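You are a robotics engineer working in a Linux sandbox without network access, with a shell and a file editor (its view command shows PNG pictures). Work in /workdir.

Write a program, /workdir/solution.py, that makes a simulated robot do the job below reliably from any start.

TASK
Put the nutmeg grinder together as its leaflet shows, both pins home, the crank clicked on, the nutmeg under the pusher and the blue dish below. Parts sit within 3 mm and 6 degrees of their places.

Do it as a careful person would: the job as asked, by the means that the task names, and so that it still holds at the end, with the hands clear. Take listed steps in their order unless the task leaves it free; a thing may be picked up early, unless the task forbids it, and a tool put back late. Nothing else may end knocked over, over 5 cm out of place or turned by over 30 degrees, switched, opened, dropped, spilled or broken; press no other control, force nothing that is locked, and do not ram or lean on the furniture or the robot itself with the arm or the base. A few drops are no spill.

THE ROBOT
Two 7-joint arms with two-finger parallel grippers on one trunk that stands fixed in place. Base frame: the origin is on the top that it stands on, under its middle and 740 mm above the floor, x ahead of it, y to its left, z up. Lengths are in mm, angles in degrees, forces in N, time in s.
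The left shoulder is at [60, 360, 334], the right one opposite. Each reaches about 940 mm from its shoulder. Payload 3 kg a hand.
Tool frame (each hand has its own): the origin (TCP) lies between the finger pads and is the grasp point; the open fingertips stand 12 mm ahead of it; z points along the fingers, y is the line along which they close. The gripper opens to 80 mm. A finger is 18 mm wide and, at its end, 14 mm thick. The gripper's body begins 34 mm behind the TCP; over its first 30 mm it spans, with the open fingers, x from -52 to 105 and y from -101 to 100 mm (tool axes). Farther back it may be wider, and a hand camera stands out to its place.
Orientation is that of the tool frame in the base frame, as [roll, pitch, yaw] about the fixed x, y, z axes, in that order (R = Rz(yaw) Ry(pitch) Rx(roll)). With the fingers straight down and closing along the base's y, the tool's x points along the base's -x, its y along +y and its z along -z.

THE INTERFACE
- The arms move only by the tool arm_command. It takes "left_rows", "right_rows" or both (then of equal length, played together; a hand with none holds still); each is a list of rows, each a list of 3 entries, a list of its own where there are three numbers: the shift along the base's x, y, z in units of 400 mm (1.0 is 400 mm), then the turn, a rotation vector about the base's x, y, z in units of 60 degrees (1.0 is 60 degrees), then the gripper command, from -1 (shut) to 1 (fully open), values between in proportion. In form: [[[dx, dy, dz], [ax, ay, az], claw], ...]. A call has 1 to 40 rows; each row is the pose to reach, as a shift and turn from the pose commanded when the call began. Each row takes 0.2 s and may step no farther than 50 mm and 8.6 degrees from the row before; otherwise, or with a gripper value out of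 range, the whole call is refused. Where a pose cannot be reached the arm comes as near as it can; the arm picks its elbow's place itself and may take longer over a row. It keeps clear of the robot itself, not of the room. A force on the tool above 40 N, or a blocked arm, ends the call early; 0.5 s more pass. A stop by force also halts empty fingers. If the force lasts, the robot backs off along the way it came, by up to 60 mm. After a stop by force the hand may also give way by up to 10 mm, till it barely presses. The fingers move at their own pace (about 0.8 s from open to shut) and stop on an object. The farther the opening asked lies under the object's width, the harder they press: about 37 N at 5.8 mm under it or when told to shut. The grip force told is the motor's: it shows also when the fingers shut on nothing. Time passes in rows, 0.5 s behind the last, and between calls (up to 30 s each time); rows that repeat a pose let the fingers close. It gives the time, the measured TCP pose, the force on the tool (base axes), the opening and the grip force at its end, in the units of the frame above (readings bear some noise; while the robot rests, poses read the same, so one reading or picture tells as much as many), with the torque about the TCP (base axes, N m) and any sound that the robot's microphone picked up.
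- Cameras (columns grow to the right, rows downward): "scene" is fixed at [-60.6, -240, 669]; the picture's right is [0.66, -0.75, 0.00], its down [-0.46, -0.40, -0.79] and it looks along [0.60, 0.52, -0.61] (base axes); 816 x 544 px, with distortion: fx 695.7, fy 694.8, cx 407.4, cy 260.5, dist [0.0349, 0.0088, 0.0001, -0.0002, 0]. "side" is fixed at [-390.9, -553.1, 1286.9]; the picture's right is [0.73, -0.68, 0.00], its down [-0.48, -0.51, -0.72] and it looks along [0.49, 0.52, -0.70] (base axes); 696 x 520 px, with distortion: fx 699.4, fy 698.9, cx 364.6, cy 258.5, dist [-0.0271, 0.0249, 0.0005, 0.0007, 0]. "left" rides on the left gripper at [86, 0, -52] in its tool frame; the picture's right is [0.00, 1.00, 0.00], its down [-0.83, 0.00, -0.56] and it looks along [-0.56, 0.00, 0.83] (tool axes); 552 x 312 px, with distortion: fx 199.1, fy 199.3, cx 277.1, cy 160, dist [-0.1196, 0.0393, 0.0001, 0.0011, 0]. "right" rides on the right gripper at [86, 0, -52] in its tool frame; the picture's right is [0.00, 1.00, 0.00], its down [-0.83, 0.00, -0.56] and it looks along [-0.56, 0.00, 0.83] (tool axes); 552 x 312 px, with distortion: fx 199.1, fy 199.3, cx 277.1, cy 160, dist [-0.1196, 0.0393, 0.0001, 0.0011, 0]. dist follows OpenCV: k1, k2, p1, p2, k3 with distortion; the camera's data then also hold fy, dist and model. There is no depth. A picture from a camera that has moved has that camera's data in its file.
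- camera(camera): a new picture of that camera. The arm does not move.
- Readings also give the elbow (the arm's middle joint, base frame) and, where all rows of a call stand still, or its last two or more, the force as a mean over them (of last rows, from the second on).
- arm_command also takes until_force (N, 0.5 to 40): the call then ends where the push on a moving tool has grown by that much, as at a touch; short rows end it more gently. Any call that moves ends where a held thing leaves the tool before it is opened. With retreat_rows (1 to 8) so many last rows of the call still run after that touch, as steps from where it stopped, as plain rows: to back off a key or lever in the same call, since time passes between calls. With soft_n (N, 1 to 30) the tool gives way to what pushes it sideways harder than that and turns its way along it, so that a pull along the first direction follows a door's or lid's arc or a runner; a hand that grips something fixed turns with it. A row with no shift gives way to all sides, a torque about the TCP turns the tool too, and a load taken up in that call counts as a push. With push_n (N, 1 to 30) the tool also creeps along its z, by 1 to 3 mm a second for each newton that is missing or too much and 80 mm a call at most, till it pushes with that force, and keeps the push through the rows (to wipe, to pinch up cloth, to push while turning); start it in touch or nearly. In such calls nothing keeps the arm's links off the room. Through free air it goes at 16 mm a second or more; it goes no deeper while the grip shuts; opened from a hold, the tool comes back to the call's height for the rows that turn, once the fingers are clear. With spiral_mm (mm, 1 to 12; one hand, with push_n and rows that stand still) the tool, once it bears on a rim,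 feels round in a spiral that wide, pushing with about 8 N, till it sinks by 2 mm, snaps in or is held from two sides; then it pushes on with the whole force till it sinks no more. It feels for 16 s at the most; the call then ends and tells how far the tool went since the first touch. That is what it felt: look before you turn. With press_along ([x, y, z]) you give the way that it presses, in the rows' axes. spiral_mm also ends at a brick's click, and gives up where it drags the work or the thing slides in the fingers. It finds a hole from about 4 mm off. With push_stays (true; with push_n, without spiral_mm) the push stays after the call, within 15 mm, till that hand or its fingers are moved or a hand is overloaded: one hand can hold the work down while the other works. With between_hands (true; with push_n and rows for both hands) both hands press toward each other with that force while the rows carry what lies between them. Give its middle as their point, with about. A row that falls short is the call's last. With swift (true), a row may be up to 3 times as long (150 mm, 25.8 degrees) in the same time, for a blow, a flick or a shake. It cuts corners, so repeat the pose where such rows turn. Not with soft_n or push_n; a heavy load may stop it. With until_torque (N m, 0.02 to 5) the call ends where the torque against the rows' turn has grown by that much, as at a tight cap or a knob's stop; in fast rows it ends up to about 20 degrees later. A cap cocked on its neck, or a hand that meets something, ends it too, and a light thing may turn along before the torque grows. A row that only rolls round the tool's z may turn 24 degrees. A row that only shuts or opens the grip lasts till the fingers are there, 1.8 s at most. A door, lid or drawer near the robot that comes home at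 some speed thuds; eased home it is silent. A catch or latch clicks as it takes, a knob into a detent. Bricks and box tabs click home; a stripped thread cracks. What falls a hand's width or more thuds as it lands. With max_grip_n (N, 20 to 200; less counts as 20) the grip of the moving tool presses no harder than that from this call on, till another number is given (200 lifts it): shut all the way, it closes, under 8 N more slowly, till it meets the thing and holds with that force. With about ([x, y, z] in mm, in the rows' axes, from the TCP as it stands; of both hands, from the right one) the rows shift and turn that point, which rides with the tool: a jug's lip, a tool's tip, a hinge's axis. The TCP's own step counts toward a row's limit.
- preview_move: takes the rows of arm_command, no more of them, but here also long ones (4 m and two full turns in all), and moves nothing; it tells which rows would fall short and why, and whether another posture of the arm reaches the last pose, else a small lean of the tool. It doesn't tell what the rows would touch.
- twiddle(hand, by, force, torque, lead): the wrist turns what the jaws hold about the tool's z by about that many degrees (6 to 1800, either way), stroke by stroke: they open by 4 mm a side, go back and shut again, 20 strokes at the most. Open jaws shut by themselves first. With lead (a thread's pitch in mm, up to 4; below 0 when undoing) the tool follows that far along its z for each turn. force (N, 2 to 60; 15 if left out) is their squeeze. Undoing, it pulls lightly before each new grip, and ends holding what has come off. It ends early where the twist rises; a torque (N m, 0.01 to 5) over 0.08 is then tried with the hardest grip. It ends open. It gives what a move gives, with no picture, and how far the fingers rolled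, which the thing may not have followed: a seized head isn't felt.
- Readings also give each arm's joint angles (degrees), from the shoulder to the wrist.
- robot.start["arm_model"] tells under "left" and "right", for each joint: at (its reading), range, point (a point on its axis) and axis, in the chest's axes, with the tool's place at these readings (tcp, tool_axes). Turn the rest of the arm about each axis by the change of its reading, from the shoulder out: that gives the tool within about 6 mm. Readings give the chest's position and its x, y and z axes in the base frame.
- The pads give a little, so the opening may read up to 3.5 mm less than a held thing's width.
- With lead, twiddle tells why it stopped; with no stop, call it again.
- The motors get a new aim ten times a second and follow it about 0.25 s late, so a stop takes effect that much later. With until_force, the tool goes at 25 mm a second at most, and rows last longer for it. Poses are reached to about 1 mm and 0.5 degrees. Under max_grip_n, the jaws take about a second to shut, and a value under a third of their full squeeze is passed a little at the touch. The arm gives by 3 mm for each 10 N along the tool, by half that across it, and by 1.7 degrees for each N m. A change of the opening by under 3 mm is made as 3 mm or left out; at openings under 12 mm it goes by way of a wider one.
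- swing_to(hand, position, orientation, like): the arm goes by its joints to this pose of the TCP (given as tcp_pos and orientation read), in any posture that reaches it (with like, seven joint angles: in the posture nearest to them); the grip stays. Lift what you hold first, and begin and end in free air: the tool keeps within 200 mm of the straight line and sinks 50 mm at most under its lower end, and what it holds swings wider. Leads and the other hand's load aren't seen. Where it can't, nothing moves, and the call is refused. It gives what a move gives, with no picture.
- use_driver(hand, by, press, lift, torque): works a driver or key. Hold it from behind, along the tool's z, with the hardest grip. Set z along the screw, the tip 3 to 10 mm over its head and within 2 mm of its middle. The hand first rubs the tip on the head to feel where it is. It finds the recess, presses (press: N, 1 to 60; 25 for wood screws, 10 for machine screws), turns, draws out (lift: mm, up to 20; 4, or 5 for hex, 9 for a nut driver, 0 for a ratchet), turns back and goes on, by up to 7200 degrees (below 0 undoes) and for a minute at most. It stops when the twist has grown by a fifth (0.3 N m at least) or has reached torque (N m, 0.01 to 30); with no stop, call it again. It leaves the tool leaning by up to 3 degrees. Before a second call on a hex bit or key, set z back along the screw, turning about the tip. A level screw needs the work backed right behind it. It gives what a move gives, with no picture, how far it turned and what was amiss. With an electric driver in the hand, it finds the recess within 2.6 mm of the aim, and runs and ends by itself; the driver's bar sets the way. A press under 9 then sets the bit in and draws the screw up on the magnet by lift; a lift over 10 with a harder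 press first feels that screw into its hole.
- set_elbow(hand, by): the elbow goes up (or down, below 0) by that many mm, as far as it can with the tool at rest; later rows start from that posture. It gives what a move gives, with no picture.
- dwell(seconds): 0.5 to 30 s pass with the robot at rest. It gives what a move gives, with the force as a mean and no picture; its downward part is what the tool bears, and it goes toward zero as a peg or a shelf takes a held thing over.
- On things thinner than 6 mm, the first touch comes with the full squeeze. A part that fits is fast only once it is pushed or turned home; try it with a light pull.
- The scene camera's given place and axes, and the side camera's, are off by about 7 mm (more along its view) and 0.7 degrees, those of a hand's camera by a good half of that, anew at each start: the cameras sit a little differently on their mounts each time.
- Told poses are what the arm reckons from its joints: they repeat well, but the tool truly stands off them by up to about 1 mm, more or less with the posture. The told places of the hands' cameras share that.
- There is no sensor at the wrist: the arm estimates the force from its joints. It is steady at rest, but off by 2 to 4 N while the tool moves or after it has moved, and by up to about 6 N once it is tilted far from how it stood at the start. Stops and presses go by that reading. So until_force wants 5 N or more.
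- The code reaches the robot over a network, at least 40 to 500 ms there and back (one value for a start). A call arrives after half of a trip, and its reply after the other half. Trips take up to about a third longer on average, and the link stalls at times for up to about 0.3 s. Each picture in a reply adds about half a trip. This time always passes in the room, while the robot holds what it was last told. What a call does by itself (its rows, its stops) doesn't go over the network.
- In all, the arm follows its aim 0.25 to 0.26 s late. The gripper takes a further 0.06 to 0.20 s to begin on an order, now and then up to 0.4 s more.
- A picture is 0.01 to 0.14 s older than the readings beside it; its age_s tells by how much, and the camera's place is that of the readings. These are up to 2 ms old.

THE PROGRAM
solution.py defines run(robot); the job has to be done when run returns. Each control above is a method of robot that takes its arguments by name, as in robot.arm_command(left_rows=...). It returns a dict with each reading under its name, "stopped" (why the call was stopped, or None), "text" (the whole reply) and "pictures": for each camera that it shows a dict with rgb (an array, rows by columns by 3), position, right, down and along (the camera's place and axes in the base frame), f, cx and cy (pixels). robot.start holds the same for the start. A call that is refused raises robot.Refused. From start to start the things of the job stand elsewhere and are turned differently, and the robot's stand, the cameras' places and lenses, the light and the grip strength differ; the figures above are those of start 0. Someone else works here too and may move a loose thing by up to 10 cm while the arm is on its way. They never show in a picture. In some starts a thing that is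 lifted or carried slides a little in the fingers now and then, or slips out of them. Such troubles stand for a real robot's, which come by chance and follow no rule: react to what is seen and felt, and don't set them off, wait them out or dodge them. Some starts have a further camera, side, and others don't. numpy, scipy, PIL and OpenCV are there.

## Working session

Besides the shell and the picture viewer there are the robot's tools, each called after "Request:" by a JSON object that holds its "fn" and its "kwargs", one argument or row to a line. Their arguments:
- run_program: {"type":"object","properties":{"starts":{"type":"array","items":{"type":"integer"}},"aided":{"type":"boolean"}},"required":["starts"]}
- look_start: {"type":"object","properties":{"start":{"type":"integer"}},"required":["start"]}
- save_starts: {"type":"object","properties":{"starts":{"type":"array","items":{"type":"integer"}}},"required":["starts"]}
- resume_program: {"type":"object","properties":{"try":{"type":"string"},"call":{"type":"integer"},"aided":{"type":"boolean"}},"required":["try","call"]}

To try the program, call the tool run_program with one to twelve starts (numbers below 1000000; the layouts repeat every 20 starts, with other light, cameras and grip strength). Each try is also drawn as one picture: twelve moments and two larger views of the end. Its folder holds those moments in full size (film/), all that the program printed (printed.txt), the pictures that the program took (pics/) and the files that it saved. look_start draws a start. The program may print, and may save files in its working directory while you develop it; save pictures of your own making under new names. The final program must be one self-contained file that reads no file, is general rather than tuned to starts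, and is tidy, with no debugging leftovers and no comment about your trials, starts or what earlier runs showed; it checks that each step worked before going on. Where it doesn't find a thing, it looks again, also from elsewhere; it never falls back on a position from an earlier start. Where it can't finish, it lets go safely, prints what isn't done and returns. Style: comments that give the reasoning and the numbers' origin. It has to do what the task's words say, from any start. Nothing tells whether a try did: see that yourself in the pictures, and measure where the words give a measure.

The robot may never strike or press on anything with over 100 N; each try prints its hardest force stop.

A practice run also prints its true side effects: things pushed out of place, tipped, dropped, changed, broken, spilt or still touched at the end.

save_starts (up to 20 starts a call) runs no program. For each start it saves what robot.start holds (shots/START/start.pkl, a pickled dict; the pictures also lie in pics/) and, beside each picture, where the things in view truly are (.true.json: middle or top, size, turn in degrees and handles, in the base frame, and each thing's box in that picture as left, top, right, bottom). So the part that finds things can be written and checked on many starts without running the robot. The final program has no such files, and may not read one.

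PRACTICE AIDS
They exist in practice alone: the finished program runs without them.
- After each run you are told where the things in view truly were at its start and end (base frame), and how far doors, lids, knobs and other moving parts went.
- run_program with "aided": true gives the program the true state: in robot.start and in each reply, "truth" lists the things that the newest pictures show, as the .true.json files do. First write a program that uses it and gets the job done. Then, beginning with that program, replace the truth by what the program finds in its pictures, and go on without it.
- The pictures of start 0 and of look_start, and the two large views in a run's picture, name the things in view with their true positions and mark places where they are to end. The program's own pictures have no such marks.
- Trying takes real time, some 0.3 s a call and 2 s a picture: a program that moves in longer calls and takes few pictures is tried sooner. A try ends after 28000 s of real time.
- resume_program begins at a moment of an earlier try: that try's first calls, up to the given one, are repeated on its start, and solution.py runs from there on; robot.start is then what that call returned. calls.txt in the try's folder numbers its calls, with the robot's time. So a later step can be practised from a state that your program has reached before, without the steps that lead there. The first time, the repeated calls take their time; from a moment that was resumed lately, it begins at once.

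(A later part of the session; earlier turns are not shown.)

```bash
cd /workdir && cat src/d_space.py src/e_vision.py
```

```text
# ---------------------------------------------------------------------------
# Clearance: the moving arm is a set of balls, what it may hit a set of blocks and cylinders
# ---------------------------------------------------------------------------


def skin(low, high, step, margin):
    """Balls of radius `margin` all over a block's surface."""
    axes = [np.linspace(a, b, int(np.ceil(abs(b - a) / step)) + 1) for a, b in zip(low, high)]
    P = np.stack(np.meshgrid(*axes), -1).reshape(-1, 3)
    P = P[(np.isclose(P, low) | np.isclose(P, high)).any(1)]
    return np.c_[P, np.full(len(P), margin)]


def rod(a, b, radius, n):
    return np.c_[np.linspace(a, b, n), np.full(n, radius)]


def placed(T, balls):
    """Balls as they lie at each pose of a stack."""
    out = np.empty(T.shape[:-2] + balls.T.shape, np.float32)
    out[..., :3, :], out[..., 3, :] = T[..., :3, :3] @ balls.T[:3] + T[..., :3, 3:], balls.T[3]
    return np.swapaxes(out, -1, -2)


# The gripper's body narrows toward the fingers; the camera stands out on its +x side and a plug on its
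# -x side. Each keeps 4 mm of air.
HAND = np.vstack([skin((-22, -101, -60), (22, 101, -34), 13, 4), rod((0, -78, -78), (0, 78, -78), 37, 9),
                  skin((-52, -16, -100), (-30, 16, -44), 14, 4),
                  skin((64, -21, -72), (105, 21, -34), 14, 4), rod((30, 0, -95), (70, 0, -65), 16, 4),
                  rod((0, 0, -120), (0, 0, -150), 52, 2), rod((30, 30, -135), (-30, 30, -135), 50, 3),
                  rod((30, -30, -135), (-30, -30, -135), 50, 3)])
WRIST_LINK = np.vstack([rod((-WRIST, 0, 50), (-WRIST, 0, -35), 58, 3), rod((-WRIST, 0, 0), (0, 0, 0), 62, 3)])
FOREARM = np.vstack([rod((0, 0, -270), (0, 0, 0), 68, 6), rod((0, -65, -90), (0, -65, 0), 55, 3),
                     rod((0, 65, -90), (0, 65, 0), 55, 3)])
ELBOW = np.vstack([rod((0, -50, 0), (0, 50, 0), 72, 3), rod((-CRANKED, 0, -150), (-CRANKED, 0, -60), 70, 2)])
SHOULDER = np.vstack([rod((0, -55, 0), (0, 55, 0), 68, 3), rod((0, 0, 60), (0, 0, 110), 68, 2)])


@lru_cache(maxsize=200)
def finger_balls(width):
    """Fingers are 18 mm wide and 14 mm thick at the tip, and thicker toward the body."""
    half = np.vstack([skin((-9, width / 2, -8), (9, width / 2 + 14, 12), 7, 1),
                      skin((-10, width / 2 + 4, -34), (10, width / 2 + 24, -18), 10, 1.5)])
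    return np.vstack([half, half * [1, -1, 1, 1]])


def load_balls(name, T):
    """A carried part, T being its pose in the tool frame."""
    return np.vstack([placed(T @ S, skin(-half, half, 14, 1)) for S, half, _ in SHAPES[name].solids])


def solids_of(places, but=()):
    return [(T @ S, half, is_round) for name, T in places.items() if name not in but
            for S, half, is_round in SHAPES[name].solids]


def distance(balls, solids, far=40.0, table=True):
    """The least distance (`far` at most) from each set of balls in a stack to the solids and the table."""
    balls = np.ascontiguousarray(np.swapaxes(balls, 1, 2))
    P, radius = balls[:, :3], balls[:, 3:]
    low, high = (P - radius).min(2), (P + radius).max(2)
    least = np.minimum(low[:, 2], far) if table else np.full(len(balls), float(far))
    if solids:
        T, half = (np.array([solid[k] for solid in solids], np.float32) for k in (0, 1))
        extent = (np.abs(T[:, :3, :3]) @ half[..., None])[..., 0] + far
        near = ((low[:, None] < T[:, :3, 3] + extent) & (high[:, None] > T[:, :3, 3] - extent)).all(2)
        for k in np.nonzero(near.any(0))[0]:
            i = near[:, k]
            x, y, z = np.abs(T[k, :3, :3].T @ (P[i] - T[k, :3, 3:])).swapaxes(0, 1)
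            if solids[k][2]:
                x, y = np.sqrt(x * x + y * y), 0 * y
            x, y, z = x - half[k, 0], y - half[k, 1], z - half[k, 2]
            inside = np.minimum(np.maximum(np.maximum(x, y), z), 0)
            outside = np.sqrt(np.maximum(x, 0) ** 2 + np.maximum(y, 0) ** 2 + np.maximum(z, 0) ** 2)
            least[i] = np.minimum(least[i], (outside + inside - radius[i, 0]).min(1))
    return least.astype(float)


def air_round(name, poses, places, far):
    """The air between a part, at each of some poses, and the other things."""
    return distance(placed(np.reshape(poses, (-1, 4, 4)), load_balls(name, EYE4)), solids_of(places, but=[name]), far, False)


# ---------------------------------------------------------------------------
# Seeing: the parts' edges are drawn into pictures, and poses are moved till they lie on the edges there
# ---------------------------------------------------------------------------


def hidden(P, tri):
    """Which points lie over 1 mm behind one of the triangles; both are given in the camera's frame."""
    a, b, c = tri[:, 0], tri[:, 1], tri[:, 2]
    n = np.cross(b - a, c - a)
    depth = (n * a).sum(1)
    a, b, c, n, depth = (v[depth < 0] for v in (a, b, c, n, depth))
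    Q = P - unit(P)
    inside = (Q @ np.cross(a, b).T <= 0) & (Q @ np.cross(b, c).T <= 0) & (Q @ np.cross(c, a).T <= 0)
    return (inside & (Q @ n.T < depth)).any(1)


def facing(edges, eye):
    """Which edge points may show from an eye in their own frame: those on the outline, and sharp ones."""
    sight = unit(eye - edges[:, :3])
    one, two = (edges[:, 6:9] * sight).sum(1), (edges[:, 9:12] * sight).sum(1)
    return ((one > 0) != (two > 0)) | ((edges[:, 12] > 0) & (np.maximum(one, two) > 0.1))


def sharpness(image):
    """How much steeper the strongest edges are than in a copy blurred by 1.5 pixels; 1.7 for an average camera."""
    grey = image.mean(2)
    fine, coarse = (np.hypot(cv2.Sobel(a, -1, 1, 0), cv2.Sobel(a, -1, 0, 1))
                    for a in (grey, cv2.GaussianBlur(grey, (0, 0), 1.5)))
    strongest = fine >= np.quantile(fine, 0.99)
    return (fine[strongest].sum() + 1) / (coarse[strongest].sum() + 1)


class Mount:
    """How far a camera sits off its told place, how well that is known, and how sharp its pictures are."""

    def __init__(self, mm=4.0, degrees=0.5):    # a hand camera's errors as the robot's description gives them
        self.fix = np.zeros(6)
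        self.kept = np.zeros(6)
        self.weight = self.at_first = np.diag(1 / np.array([mm, mm, 2 * mm, degrees, degrees, degrees]) ** 2)
        self.sharpness = []     # of each of its pictures

    def forget(self):
        """Makes ready for a fit to the same pictures again, which must not count twice."""
        self.kept, self.weight = np.zeros(6), self.at_first


class View:
    """A hand's picture with its camera, the tool's pose, the fingers' opening and what they hold."""

    def __init__(self, picture, mount, tool, width, load=()):
        axes = np.stack([picture["right"], picture["down"], picture["along"]], 1)
        self.told = pose(picture["position"], Rotation.from_matrix(axes).as_matrix())
        self.mount, self.tool, self.width = mount, tool, width
        self.own = np.zeros(6)      # what this picture alone is off by, as the arm is in this posture
        self.f = np.array([picture["f"], picture.get("fy", picture["f"])])
        self.c = np.array([picture["cx"], picture["cy"]])
        self.dist = np.array(picture.get("dist", np.zeros(5)), float)
        self.rgb = np.asarray(picture["rgb"])
        self.size = np.array(self.rgb.shape[1::-1])
        self.image = cv2.GaussianBlur(self.rgb.astype(np.float32), (0, 0), 0.6)
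        mount.sharpness.append(sharpness(self.image))
        self.fingers = [(finger_shape(width), tool)]
        # What rides with the hand must not be mistaken for things in the room, so a margin round it is left out.
        self.free = np.pad(np.ones(self.size[::-1] - 4, np.uint8), 2)
        for shape, T in [*self.fingers, *load]:
            for corners in self.pixels(apply(inv(self.T) @ T, shape.tri)):
                cv2.fillConvexPoly(self.free, corners.astype(np.int32), 0)
        self.free = cv2.erode(self.free, np.ones((11, 11)))

    @property
    def T(self):
        return self.told @ twist(self.mount.fix + self.own)

    def pixels(self, Q):
        """Where points in the camera's frame lie in the picture."""
        z = np.maximum(Q[..., 2], 1e-3)
        x, y = np.clip(Q[..., 0] / z, -3, 3), np.clip(Q[..., 1] / z, -3, 3)
        k1, k2, p1, p2, k3 = self.dist
        r2 = x * x + y * y
        g = 1 + r2 * (k1 + r2 * (k2 + r2 * k3))
        return np.stack([x * g + 2 * p1 * x * y + p2 * (r2 + 2 * x * x),
                         y * g + p1 * (r2 + 2 * y * y) + 2 * p2 * x * y], -1) * self.f + self.c

    def outline(self, shape, T, others=(), held=False):
        """The edge points of a shape that show: in its frame, in the picture, and the way across each."""
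        to_camera = inv(self.T)
        C, e = to_camera @ T, shape.edges
        Q = apply(C, e[:, :3])
        uv = self.pixels(Q)
        inside = (Q[:, 2] > 20) & (uv > 3).all(1) & (uv < self.size - 4).all(1)
        i = np.nonzero(inside & facing(e, inv(C)[:3, 3]))[0]
        i = i[held | (self.free[uv[i, 1].astype(int), uv[i, 0].astype(int)] > 0)]
        for other, S in [(shape, T), *self.fingers, *others]:
            if len(i):
                tri = apply(to_camera @ S, other.tri)
                corners = self.pixels(tri.reshape(-1, 3))
                k = ((uv[i] > corners.min(0) - 3) & (uv[i] < corners.max(0) + 3)).all(1)
                if k.any():
                    k[k] = hidden(Q[i[k]], tri)
                    i = i[~k]
        along = unit(self.pixels(Q[i] + 0.5 * e[i, 3:6] @ C[:3, :3].T) - uv[i])
        return e[i, :3], uv[i], np.c_[-along[:, 1], along[:, 0]]

    def profiles(self, uv, across, span):
        """The colour's change across each edge point, every half pixel: as it is, and evened for brightness."""
        steps = np.arange(-span - 0.5, span + 0.51, 0.5)
        colour = 0
        for aside in (-1, 0, 1):
            X = (uv + aside * across[:, ::-1] * [1, -1])[:, None] + across[:, None] * steps[:, None]
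            X = X.astype(np.float32)
            colour = colour + cv2.remap(self.image, X[..., 0], X[..., 1], cv2.INTER_CUBIC,
                                        borderMode=cv2.BORDER_REPLICATE) / 3
        raw = np.linalg.norm(colour[:, 2:] - colour[:, :-2], axis=2)
        return steps[1:-1], raw, raw * np.sqrt(100 / (np.abs(colour[:, 1:-1]).mean(2) + 10))

    def match(self, uv, across, reach, near):
        """How far the picture's edge lies from each point, and the weight of that finding.

        Single points would snap to the wrong one of two close edges, so the whole outline first votes
        on a common shift of up to `reach` pixels; each point then takes the edge `near` that."""
        steps, raw, strength = self.profiles(uv, across, reach + 2 * near + 0.5)
        rows, voted = np.arange(len(uv)), np.zeros(len(uv))
        if reach:
            shifts = np.mgrid[-reach:reach + 0.1:0.5, -reach:reach + 0.1:0.5].reshape(2, -1)
            shifts = shifts[:, np.hypot(*shifts) <= reach]
            at = np.rint((across @ shifts - steps[0]) * 2).astype(int)
            votes = (strength / (strength + 10))[rows[:, None], at].sum(0)
            voted = across @ shifts[:, (votes * (1 - 0.1 * (np.hypot(*shifts) / reach) ** 2)).argmax()]
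        before, top, after = raw[:, :-2], raw[:, 1:-1], raw[:, 2:]
        steps, strength = steps[1:-1], strength[:, 1:-1]
        peak = (top > before) & (top >= after) & (strength > 2)
        j = (peak * np.minimum(strength, 25) ** 0.7 * np.exp(-0.5 * ((steps - voted[:, None]) / near) ** 2)).argmax(1)
        before, top, after, peak, strength = (v[rows, j] for v in (before, top, after, peak, strength))
        offset = steps[j] + 0.25 * (before - after) / np.minimum(before - 2 * top + after, -1e-6)
        weight = peak * strength / (strength + 6) / (1 + ((offset - voted) / near) ** 2) ** 2
        # All weights grow in step with a camera's sharpness; that is taken out, so one set of limits serves any.
        return np.where(peak, offset, 0), weight * 1.7 / np.median(self.mount.sharpness)


class Body:
    """Parts that move as one in a fit. `sigma` tells how far (mm, degrees) it may lie from T along and
    about the axes of `axes`; 0 fixes it. With `held`, poses are given in the tool frame."""

    def __init__(self, parts, T, sigma, axes=EYE4, held=False):
        self.parts, self.start, self.axes, self.held = parts, T, axes, held
        self.weight = 1 / np.maximum(np.array(sigma, float), 1e-4) ** 2
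        self.move = np.zeros(6)
        self.score, self.points, self.spread = 0.0, 0, np.array(sigma, float)

    @property
    def T(self):
        return self.start @ self.axes @ twist(self.move) @ inv(self.axes)

    def seen_from(self, view):
        return view.tool @ self.T if self.held else self.T


# Errors of neighbouring edge points go together, so each counts as if it were 1.5 pixels unsure.
PIXEL_WEIGHT = 1 / 1.5 ** 2
# From posture to posture the told tool pose is off by some tenths of a mm.
POSTURE_WEIGHT = 1 / np.array([0.25, 0.25, 0.25, 0.05, 0.05, 0.05]) ** 2
FINE = ((0, 1.5), (0, 1.0), (0, 1.0))


def fit(bodies, views, reaches=(4, 2), screens=(), learn=False):
    """Moves bodies, and camera mounts as far as they are unsure, till the edges agree (Gauss-Newton).

    `screens` are further things that may hide them. With `learn`, the mounts keep what was found."""
    mounts = list({id(v.mount): v.mount for v in views}.values())
    items = bodies + mounts + views
    at = {id(item): np.arange(6) + 6 * k for k, item in enumerate(items)}
    for reach, near in [(r, 1.5) for r in reaches] + list(FINE):
        H, g = np.zeros((6 * len(items),) * 2), np.zeros(6 * len(items))
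        for body in bodies:
            body.score, body.points = 0.0, 0
        for view in views:
            shown = [(body, SHAPES[name], body.seen_from(view) @ S) for body in bodies for name, S in body.parts]
            for body in bodies:
                found = [(T, *view.outline(shape, T, [s[1:] for s in shown if s[2] is not T] + list(screens), body.held))
                         for owner, shape, T in shown if owner is body]
                if sum(len(f[1]) for f in found) < 8:
                    continue
                W = np.vstack([apply(T, P) for T, P, _, _ in found])
                uv, across = np.vstack([f[2] for f in found]), np.vstack([f[3] for f in found])
                offset, weight = view.match(uv, across, reach, near)
                body.score += weight.sum()
                body.points += len(weight)
                camera, frame = view.T, body.seen_from(view) @ body.axes
                Q = apply(inv(camera), W)
                G = np.stack([((view.pixels(Q + 0.01 * d) - uv) * across).sum(1) / 0.01 for d in np.eye(3)], 1)
                by_camera = -np.c_[G, np.radians(np.cross(Q, G))]
                G = G @ camera[:3, :3].T @ frame[:3, :3]
                by_body = np.c_[G, np.radians(np.cross(apply(inv(frame), W), G))]
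                J = np.c_[by_body, by_camera, by_camera]
                k = np.r_[at[id(body)], at[id(view.mount)], at[id(view)]]
                H[np.ix_(k, k)] += J.T @ (J * weight[:, None]) * PIXEL_WEIGHT
                g[k] += J.T @ (weight * offset) * PIXEL_WEIGHT
        priors = ([(np.diag(b.weight), b.move) for b in bodies] + [(m.weight, m.fix - m.kept) for m in mounts]
                  + [(np.diag(POSTURE_WEIGHT), v.own) for v in views])
        for item, (weight, value) in zip(items, priors):
            H[np.ix_(at[id(item)], at[id(item)])] += weight
            g[at[id(item)]] -= weight @ value
        unsure = np.linalg.inv(H)
        step = unsure @ g
        for item, value in zip(items, [b.move for b in bodies] + [m.fix for m in mounts] + [v.own for v in views]):
            value += step[at[id(item)]]
    for body in bodies:
        body.score /= max(body.points, 1)
        body.spread = np.sqrt(np.diag(unsure)[at[id(body)]])
    for mount in mounts:
        if learn:
            mount.kept, mount.weight = mount.fix.copy(), np.linalg.inv(unsure[np.ix_(at[id(mount)], at[id(mount)])])
        mount.fix = mount.kept.copy()
    for view in views:
        view.own[:] = 0
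```

```bash
cd /workdir && cat src/f_find.py
```

```text
# ---------------------------------------------------------------------------
# Finding: pictures are laid onto level slices over the table, where a part's edges agree at their height
# ---------------------------------------------------------------------------

CELL, LEVEL = 2.5, 5.0      # mm across and up; a picture from 350 mm has 1.8 mm a pixel


def tints(image):
    """How red, blue, dark grey, pale and brown each pixel is, from 0 to 1. Ratios hold in any light; wood, which
    is nearest to red, has more green than blue."""
    r, g, b = np.moveaxis(image, -1, 0)
    total = r + g + b + 30
    grey = (0.13 - np.abs(r - b) / total) / 0.05
    return np.clip([((r - 2 * g + b) / total - 0.05) / 0.1, ((b - r) / total - 0.03) / 0.08,
                    np.minimum(grey, (450 - total) / 100), np.minimum(grey + 0.5, (total - 300) / 100),
                    ((r - b) / total - 0.06) / 0.06], 0, 1)


RED, BLUE, DARK, PALE, BROWN = range(5)
# Points inside a part, with the colour that is seen there from any side.
PAINT = {
    "base": [(DARK, x, y, 14) for x in (-55, 0, 55) for y in (-35, 35)],
    "pin": [(RED, 0, 0, -11)],
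    "drum": [(RED, 24 * np.cos(a), 24 * np.sin(a), 1.5) for a in range(6)],
    "crank": [(RED, 0, 0, 11), (DARK, 55.5, 0, -14)],
    "chute": [(RED, x, y, 21) for x in (-14, 14) for y in (-14, 14)],
    "nutmeg": [(BROWN, x, y, 13) for x in (-2, 2) for y in (-2, 2)],
    "dish": [(BLUE, x, y, 10) for x in (-12, 12) for y in (-12, 12)],
    "leaflet": [(PALE, x, 6, 15) for x in range(-195, 196, 30)],
}


class Slices:
    """What some views show of a patch of the table, slice by slice.

    An edge is a complex number whose angle is twice the edge's: so its two sides count alike, while
    edges that cross, as in clutter, cancel. `slack` (mm) widens the edges for cameras that are unsure."""

    def __init__(self, views, low, high, slack):
        self.views, self.low, self.slack, self.done = views, np.array(low, float), slack, {}
        self.grid = np.stack(np.meshgrid(np.arange(low[0], high[0], CELL), np.arange(low[1], high[1], CELL), [0.0]),
                             -1)[:, :, 0]

    def __getitem__(self, level):
        if level not in self.done:
            edges, colours, count = 0, 0, 0.5       # half a blank view, so that one view alone counts less
            for view in self.views:
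                Q = apply(inv(view.T), self.grid + UP * level * LEVEL)
                u, v = np.moveaxis(view.pixels(Q).astype(np.float32), -1, 0)
                image = cv2.remap(view.image, u, v, cv2.INTER_LINEAR, borderMode=cv2.BORDER_REPLICATE)
                seen = cv2.remap(view.free, u, v, cv2.INTER_NEAREST) * (Q[..., 2] > 20)
                slope = (cv2.Sobel(image, -1, 1, 0) + 1j * cv2.Sobel(image, -1, 0, 1)) / 8
                edge = (slope * slope).sum(2) * 100 / (image.mean(2) + 10)
                size = np.sqrt(np.abs(edge)) + 1e-6
                edges, colours, count = edges + seen * edge / size / (size + 8), colours + seen * tints(image), count + seen
            layers = np.stack([edges.real, edges.imag, *colours]) / count
            self.done[level] = [cv2.GaussianBlur(a.astype(np.float32), (0, 0), self.slack / CELL) for a in layers]
        return self.done[level]

    def gather(self, terms):
        """For each place of a thing, the weighted sum of layers at points that go with it."""
        total = np.zeros(self.grid.shape[:2], np.float32)
        rows, columns = total.shape
        for layer, weight, (x, y, z) in terms:
            i, j = int(round(y / CELL)), int(round(x / CELL))
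            if abs(i) < rows and abs(j) < columns:
                part = total[max(-i, 0):rows - max(i, 0), max(-j, 0):columns - max(j, 0)]
                part += weight * self[int(round(z / LEVEL))][layer][max(i, 0):rows + min(i, 0), max(j, 0):columns + min(j, 0)]
        return total

    def guesses(self, name, lying, period):
        """The likeliest poses of a part that rests as `lying` does; it looks the same every `period` degrees."""
        shape, eye = SHAPES[name], TR(0, 0, 400) @ RX(180)
        C = inv(eye) @ lying
        e = shape.edges[facing(shape.edges, inv(C)[:3, 3])]
        e = e[~hidden(apply(C, e[:, :3]), apply(C, shape.tri))]
        P, d = apply(lying, e[:, :3]), e[:, 3:6] @ lying[:3, :3].T
        keep = np.nonzero((np.abs(d[:, 2]) < 0.9) & (P[:, 2] < 100))[0]
        keep = np.random.default_rng(0).permutation(keep)[:90]
        P, across = P[keep], -unit(d[keep, :2]).view(complex)[:, 0] ** 2
        paint = np.array(PAINT.get(kind(name), np.zeros((0, 4))))
        # From one turn to the next, the farthest point goes by two cells.
        yaws = np.linspace(0, period, int(np.radians(period) * np.hypot(*P.T[:2]).max() / (2 * CELL)) + 1, False)
        best, best_yaw = np.full(self.grid.shape[:2], -1.0), np.zeros(self.grid.shape[:2])
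        for yaw in yaws:
            Q, w = apply(RZ(yaw), P), across * np.exp(2j * np.radians(yaw)) / len(P)
            score = self.gather([(0, float(a.real), p) for a, p in zip(w, Q)] + [(1, float(a.imag), p) for a, p in zip(w, Q)])
            if len(paint):
                spots = apply(RZ(yaw) @ lying, paint[:, 1:])
                score *= self.gather([(2 + int(c), 1 / len(paint), p) for c, p in zip(paint[:, 0], spots)])
            best_yaw[score > best] = yaw
            best = np.maximum(best, score)
        i, j = np.nonzero((best >= cv2.dilate(best, np.ones((7, 7)))) & (best > 0.05))
        order = np.argsort(-best[i, j])[:60]
        return [(best[i[k], j[k]], pose(self.grid[i[k], j[k]]) @ RZ(best_yaw[i[k], j[k]]) @ lying) for k in order]


def laid(name, *turns):
    """Poses in which a part rests with its middle over the origin, for pairs of a turn and its period."""
    corners = [apply(R, SHAPES[name].tri.reshape(-1, 3)) for R, _ in turns]
    return [(pose((P.min(0) + P.max(0) * [1, 1, 0]) / [-2, -2, -1]) @ R, period) for P, (R, period) in zip(corners, turns)]


# How each part can rest on the table, the way it is laid out first, and the degrees after which it looks
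# the same again. The odd angles are those at which a second edge comes down on the table.
LYING = {
    "base": [(EYE4, 360)], "leaflet": [(EYE4, 360)],
    "dish": laid("dish", (EYE4, 1), (RX(180), 1), (RX(72.5), 360)),
    "chute": laid("chute", (EYE4, 90), (RX(90), 180)),
    "crank": laid("crank", (RX(-90) @ RZ(180), 360), (RX(-90), 360), (RY(160.4), 360), (RY(-22.6), 360)),
    "housing": [(EYE4, 360)] + laid("housing", *((R, 360) for R in (RY(90), RY(-90), RX(83), RX(-83), RX(180)))),
    **{name: laid(name, (RX(-90), 360), (EYE4, 90)) for name in ("pin1", "pin2")},
    "drum": laid("drum", (RX(-92.5) @ RZ(90), 360), (EYE4, 1)),
    "column": laid("column", (EYE4, 90), (RX(90), 180), (RY(90), 180)),
    "pusher": laid("pusher", (EYE4, 90), (RX(90), 360)),
    "nutmeg": [(EYE4, 1)],
}
# At first these lie in the rest's forks and rails.
ON_REST = {"pin": TR(0, -13.5, 19) @ RX(-90), "drum": TR(0, -44, 39) @ RX(-90) @ RZ(90)}
# Share of an outline that lies on edges: a part that is there gets 0.44 to 0.8, clutter mostly under 0.35.
SURE, LIKELY, ABSENT = 0.46, 0.38, 0.3


def others(places, *names):
    return [(SHAPES[name], T) for name, T in places.items() if name not in names]


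def middle_of(name, T):
    return apply(T, SHAPES[name].tri.mean((0, 1)))


def resting(name, T, mm, degrees, loose=0.0):
    """A part that may have slid on what it rests on; a `loose` one may also lie higher or aslant."""
    yaw = 0 if name in ("dish", "nutmeg") and T[2, 2] > 0.99 else degrees
    return Body([(name, EYE4)], T, (mm, mm, loose, 2 * loose, 2 * loose, yaw), axes=inv(T) @ pose(middle_of(name, T)))


def painted(name, T, views, screens):
    """How much of its colour shows where a part would be at T, from 0 to 1. Points over 16 mm behind the part's
    own faces are left out, and a quarter of the rest may be spoilt by gloss or shade."""
    shares = []
    for view in views:
        to_camera = inv(view.T)
        for colour, *point in PAINT.get(kind(name), ()):
            Q = apply(to_camera @ T, [point])
            u, v = np.clip(view.pixels(Q)[0], 0, view.size - 1).astype(int)
            if (view.free[v, u] and not hidden(Q - 15 * unit(Q), apply(to_camera @ T, SHAPES[name].tri))[0]
                    and not any(hidden(Q, apply(to_camera @ S, shape.tri))[0] for shape, S in screens)):
                shares.append(tints(view.image[v, u])[colour])
    return min(1.33 * sum(shares) / max(len(shares), 1), 1.0)


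def hole_contrast(T, views, screens):
    """How much darker than their faces the column's pin holes look, if it stands at T."""
    spots = np.array([[x, 0, z] for x, z in ((0, 0), (1, 0), (-1, 0), (0, 1), (0, -1), (7, 0), (-7, 0), (0, 7), (0, -7))])
    total, weights = 0.0, 0.01
    for view in views:
        to_camera = inv(view.T)
        for side in (1, -1):
            for z in (12.7, 66.8):
                Q = apply(to_camera @ T, spots + [0, side * 14.8, z])
                squarely = -side * unit(Q[0]) @ (to_camera @ T)[:3, 1]
                u, v = np.clip(view.pixels(Q), 0, view.size - 1).T.astype(np.float32)
                if (squarely > 0.2 and view.free[v.astype(int), u.astype(int)].all()
                        and not any(hidden(Q[:1], apply(to_camera @ S, shape.tri))[0] for shape, S in screens)):
                    grey = cv2.remap(view.image, u[None], v[None], cv2.INTER_LINEAR)[0].mean(1)
                    weight = squarely * (200 / Q[0, 2]) ** 2
                    total, weights = total + weight * (1 - grey[:5].mean() / grey[5:].mean()), weights + weight
    return total / weights


def fitted(name, T, views, screens, mm, loose=0.0):
    """A resting part fitted from about T. What its outline hardly tells is settled by trying each way:
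    where the housing's mouth is, and which of the column's faces have the holes."""
    upright = abs(T[2, 2]) > 0.9
    bodies = [resting(name, T @ RZ(a), mm, 8, loose) for a in range(0, 360, 90 if name == "housing" and upright else 360)]
    for body in bodies:
        fit([body], views, (mm * 200 / np.mean([gap(view.T, T)[0] for view in views]) // 0.5 * 0.5 + 1,), screens)
    body = max(bodies, key=lambda body: body.score)
    if name == "column" and hole_contrast(body.T @ RZ(90), views, screens) > hole_contrast(body.T, views, screens) + 0.03:
        body.start, body.axes = body.start @ RZ(90), RZ(-90) @ body.axes
    return body


def first_pose(name):
    return [(ON_REST.get(kind(name), LYING[name][0][0]), LYING[name][0][1])]


def flat_poses(name):
    """How a part may lie flat on the table, on the rest or on the base's plate."""
    poses = [(TR(0, 0, lift) @ lying, period) for lying, period in LYING[name] for lift in (0, 10, 16)]
    return poses[:1] if name == "base" else poses + first_pose(name) * (name == "drum")


def leaning_poses(name):
    """How a part may lean on an edge, in steps of about 13 degrees."""
    turns = [lying for lying, _ in LYING[name]]
    for tilt, step in ((13, 90), (26, 45)) * (name not in ("base", "nutmeg")):
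        for R in (RX(tilt) @ RZ(a) @ lying for a in range(0, 360, step) for lying, _ in LYING[name]):
            if (alike_poses(name, R)[:, 2, :3] @ np.array(turns)[:, 2, :3].T).max() < np.cos(np.radians(9)):
                turns.append(R)
    return [(TR(0, 0, lift) @ lying, 360) for lying, _ in laid(name, *((R, 0) for R in turns[len(LYING[name]):])) for lift in (0, 11)]


def could_rest(name, T, places, slack):
    """Two things cannot fill the same room, and a part's middle lies among the points that bear it, which are
    those within `slack` mm of the table or of another thing."""
    shape = SHAPES[name]
    inner = [S[:3, 3] + S[:3, 2] * half[2] * k for S, half, _ in shape.solids for k in (-0.5, 0, 0.5)]
    weighty = np.average(inner[1::3], 0, [half.prod() for _, half, _ in shape.solids])
    points = apply(T, np.vstack([shape.edges[::3, :3]] + inner * (name != "dish")))
    balls = np.c_[points, np.zeros(len(points))][:, None]
    # The dish and the rest's forks and rails count as blocks, though there is room in them.
    taken = solids_of(places, but=[name, "rest", "dish"]) + solids_of({"rest": places["rest"]} if "rest" in places else {})[:1]
    borne = points[distance(balls, solids_of(places, but=[name]), slack + 1) < slack, :2].astype(np.float32)
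    return distance(balls, taken).min() > -5 and ("rest" not in places or len(borne) > 0 and cv2.pointPolygonTest(
        cv2.convexHull(borne), apply(T, weighty)[:2].tolist(), True) > -8)


def candidates(name, slices, places, poses, loose=0):
    """Fits of a part where the slices suggest it in one of these poses, best first. `places` are the other things."""
    def ranked_with(T, mm=2 * slices.slack + 1):
        body = fitted(name, T, slices.views, screens, mm, loose)
        # Among many poses some will fit clutter by chance, so then the colour has to be right, too.
        if len(poses) > 1 and kind(name) in PAINT:
            body.score -= 0.2 * (1 - painted(name, body.T, slices.views, screens))
        possible = body.points > 30 and could_rest(name, body.T, places, 3)
        return sorted(bodies + [body], key=lambda body: -body.score) if possible else bodies

    guesses = sorted((guess for lying, period in poses for guess in slices.guesses(name, lying, period)), key=lambda guess: -guess[0])
    bodies, screens, dice = [], others(places, name), np.random.default_rng(0)
    for k, T in enumerate(islice((T for _, T in guesses if could_rest(name, T, places, 3 + loose)), 16)):
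        bodies = ranked_with(T)
        bodies = ranked_with(T, 1.2) if loose else bodies
        if bodies and bodies[0].score > SURE and k >= (5 if len(poses) > 1 else 1):
            break
    # With all six freedoms, a fit is easily caught on wrong edges, so the best ones are shaken.
    for k in range(36 * bool(loose and bodies)):
        body = bodies[min(k % 3, len(bodies) - 1)]
        bodies = ranked_with(body.T @ body.axes @ twist(dice.normal(size=6) * [1.5, 1.5, 1.5, 3, 3, 2]) @ inv(body.axes), 1.2 + 2 * (k % 2))
    return bodies


def recognised(name, slices, places, fallen):
    """The best fit of a part in close pictures, or None. A leaning pose has more freedom to suit chance edges,
    so it has to fit better than a flat one."""
    flat = [body for body in candidates(name, slices, places, (flat_poses if fallen else first_pose)(name))[:1]
            if body.score > LIKELY]
    if fallen and not (flat and flat[0].score > SURE and air_round(name, flat[0].T, places, 6)[0] > 5):
        for body in candidates(name, slices, places, leaning_poses(name), 4)[:1]:
            if body.score - 0.03 > max([0.4] + [other.score for other in flat]):
                return body
    return flat[0] if flat else None


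def nearest_rest(name, T):
    """The pose over the origin in which a part comes to rest, if it is let go turned as it is at T."""
    poses = np.vstack([alike_poses(name, lying) for lying, _ in LYING[name]])
    return poses[(poses[:, 2, :3] @ T[2, :3]).argmax()]


def rest_under(places):
    """The rest is wood on wood and shows badly, but at first the pins and the drum lie on it: their middles
    at (-65, -15), (-15, -15) and (60, 0)."""
    pins = (apply(places["pin1"], [0, 0, 13.5]) + apply(places["pin2"], [0, 0, 13.5])) / 2
    x, y, _ = apply(places["drum"], [0, 0, 44])
    return TR(x, y, 0) @ RZ(np.degrees(np.arctan2(y - pins[1], x - pins[0]) - np.arctan2(15, 100))) @ TR(-60, 0, 0)
```

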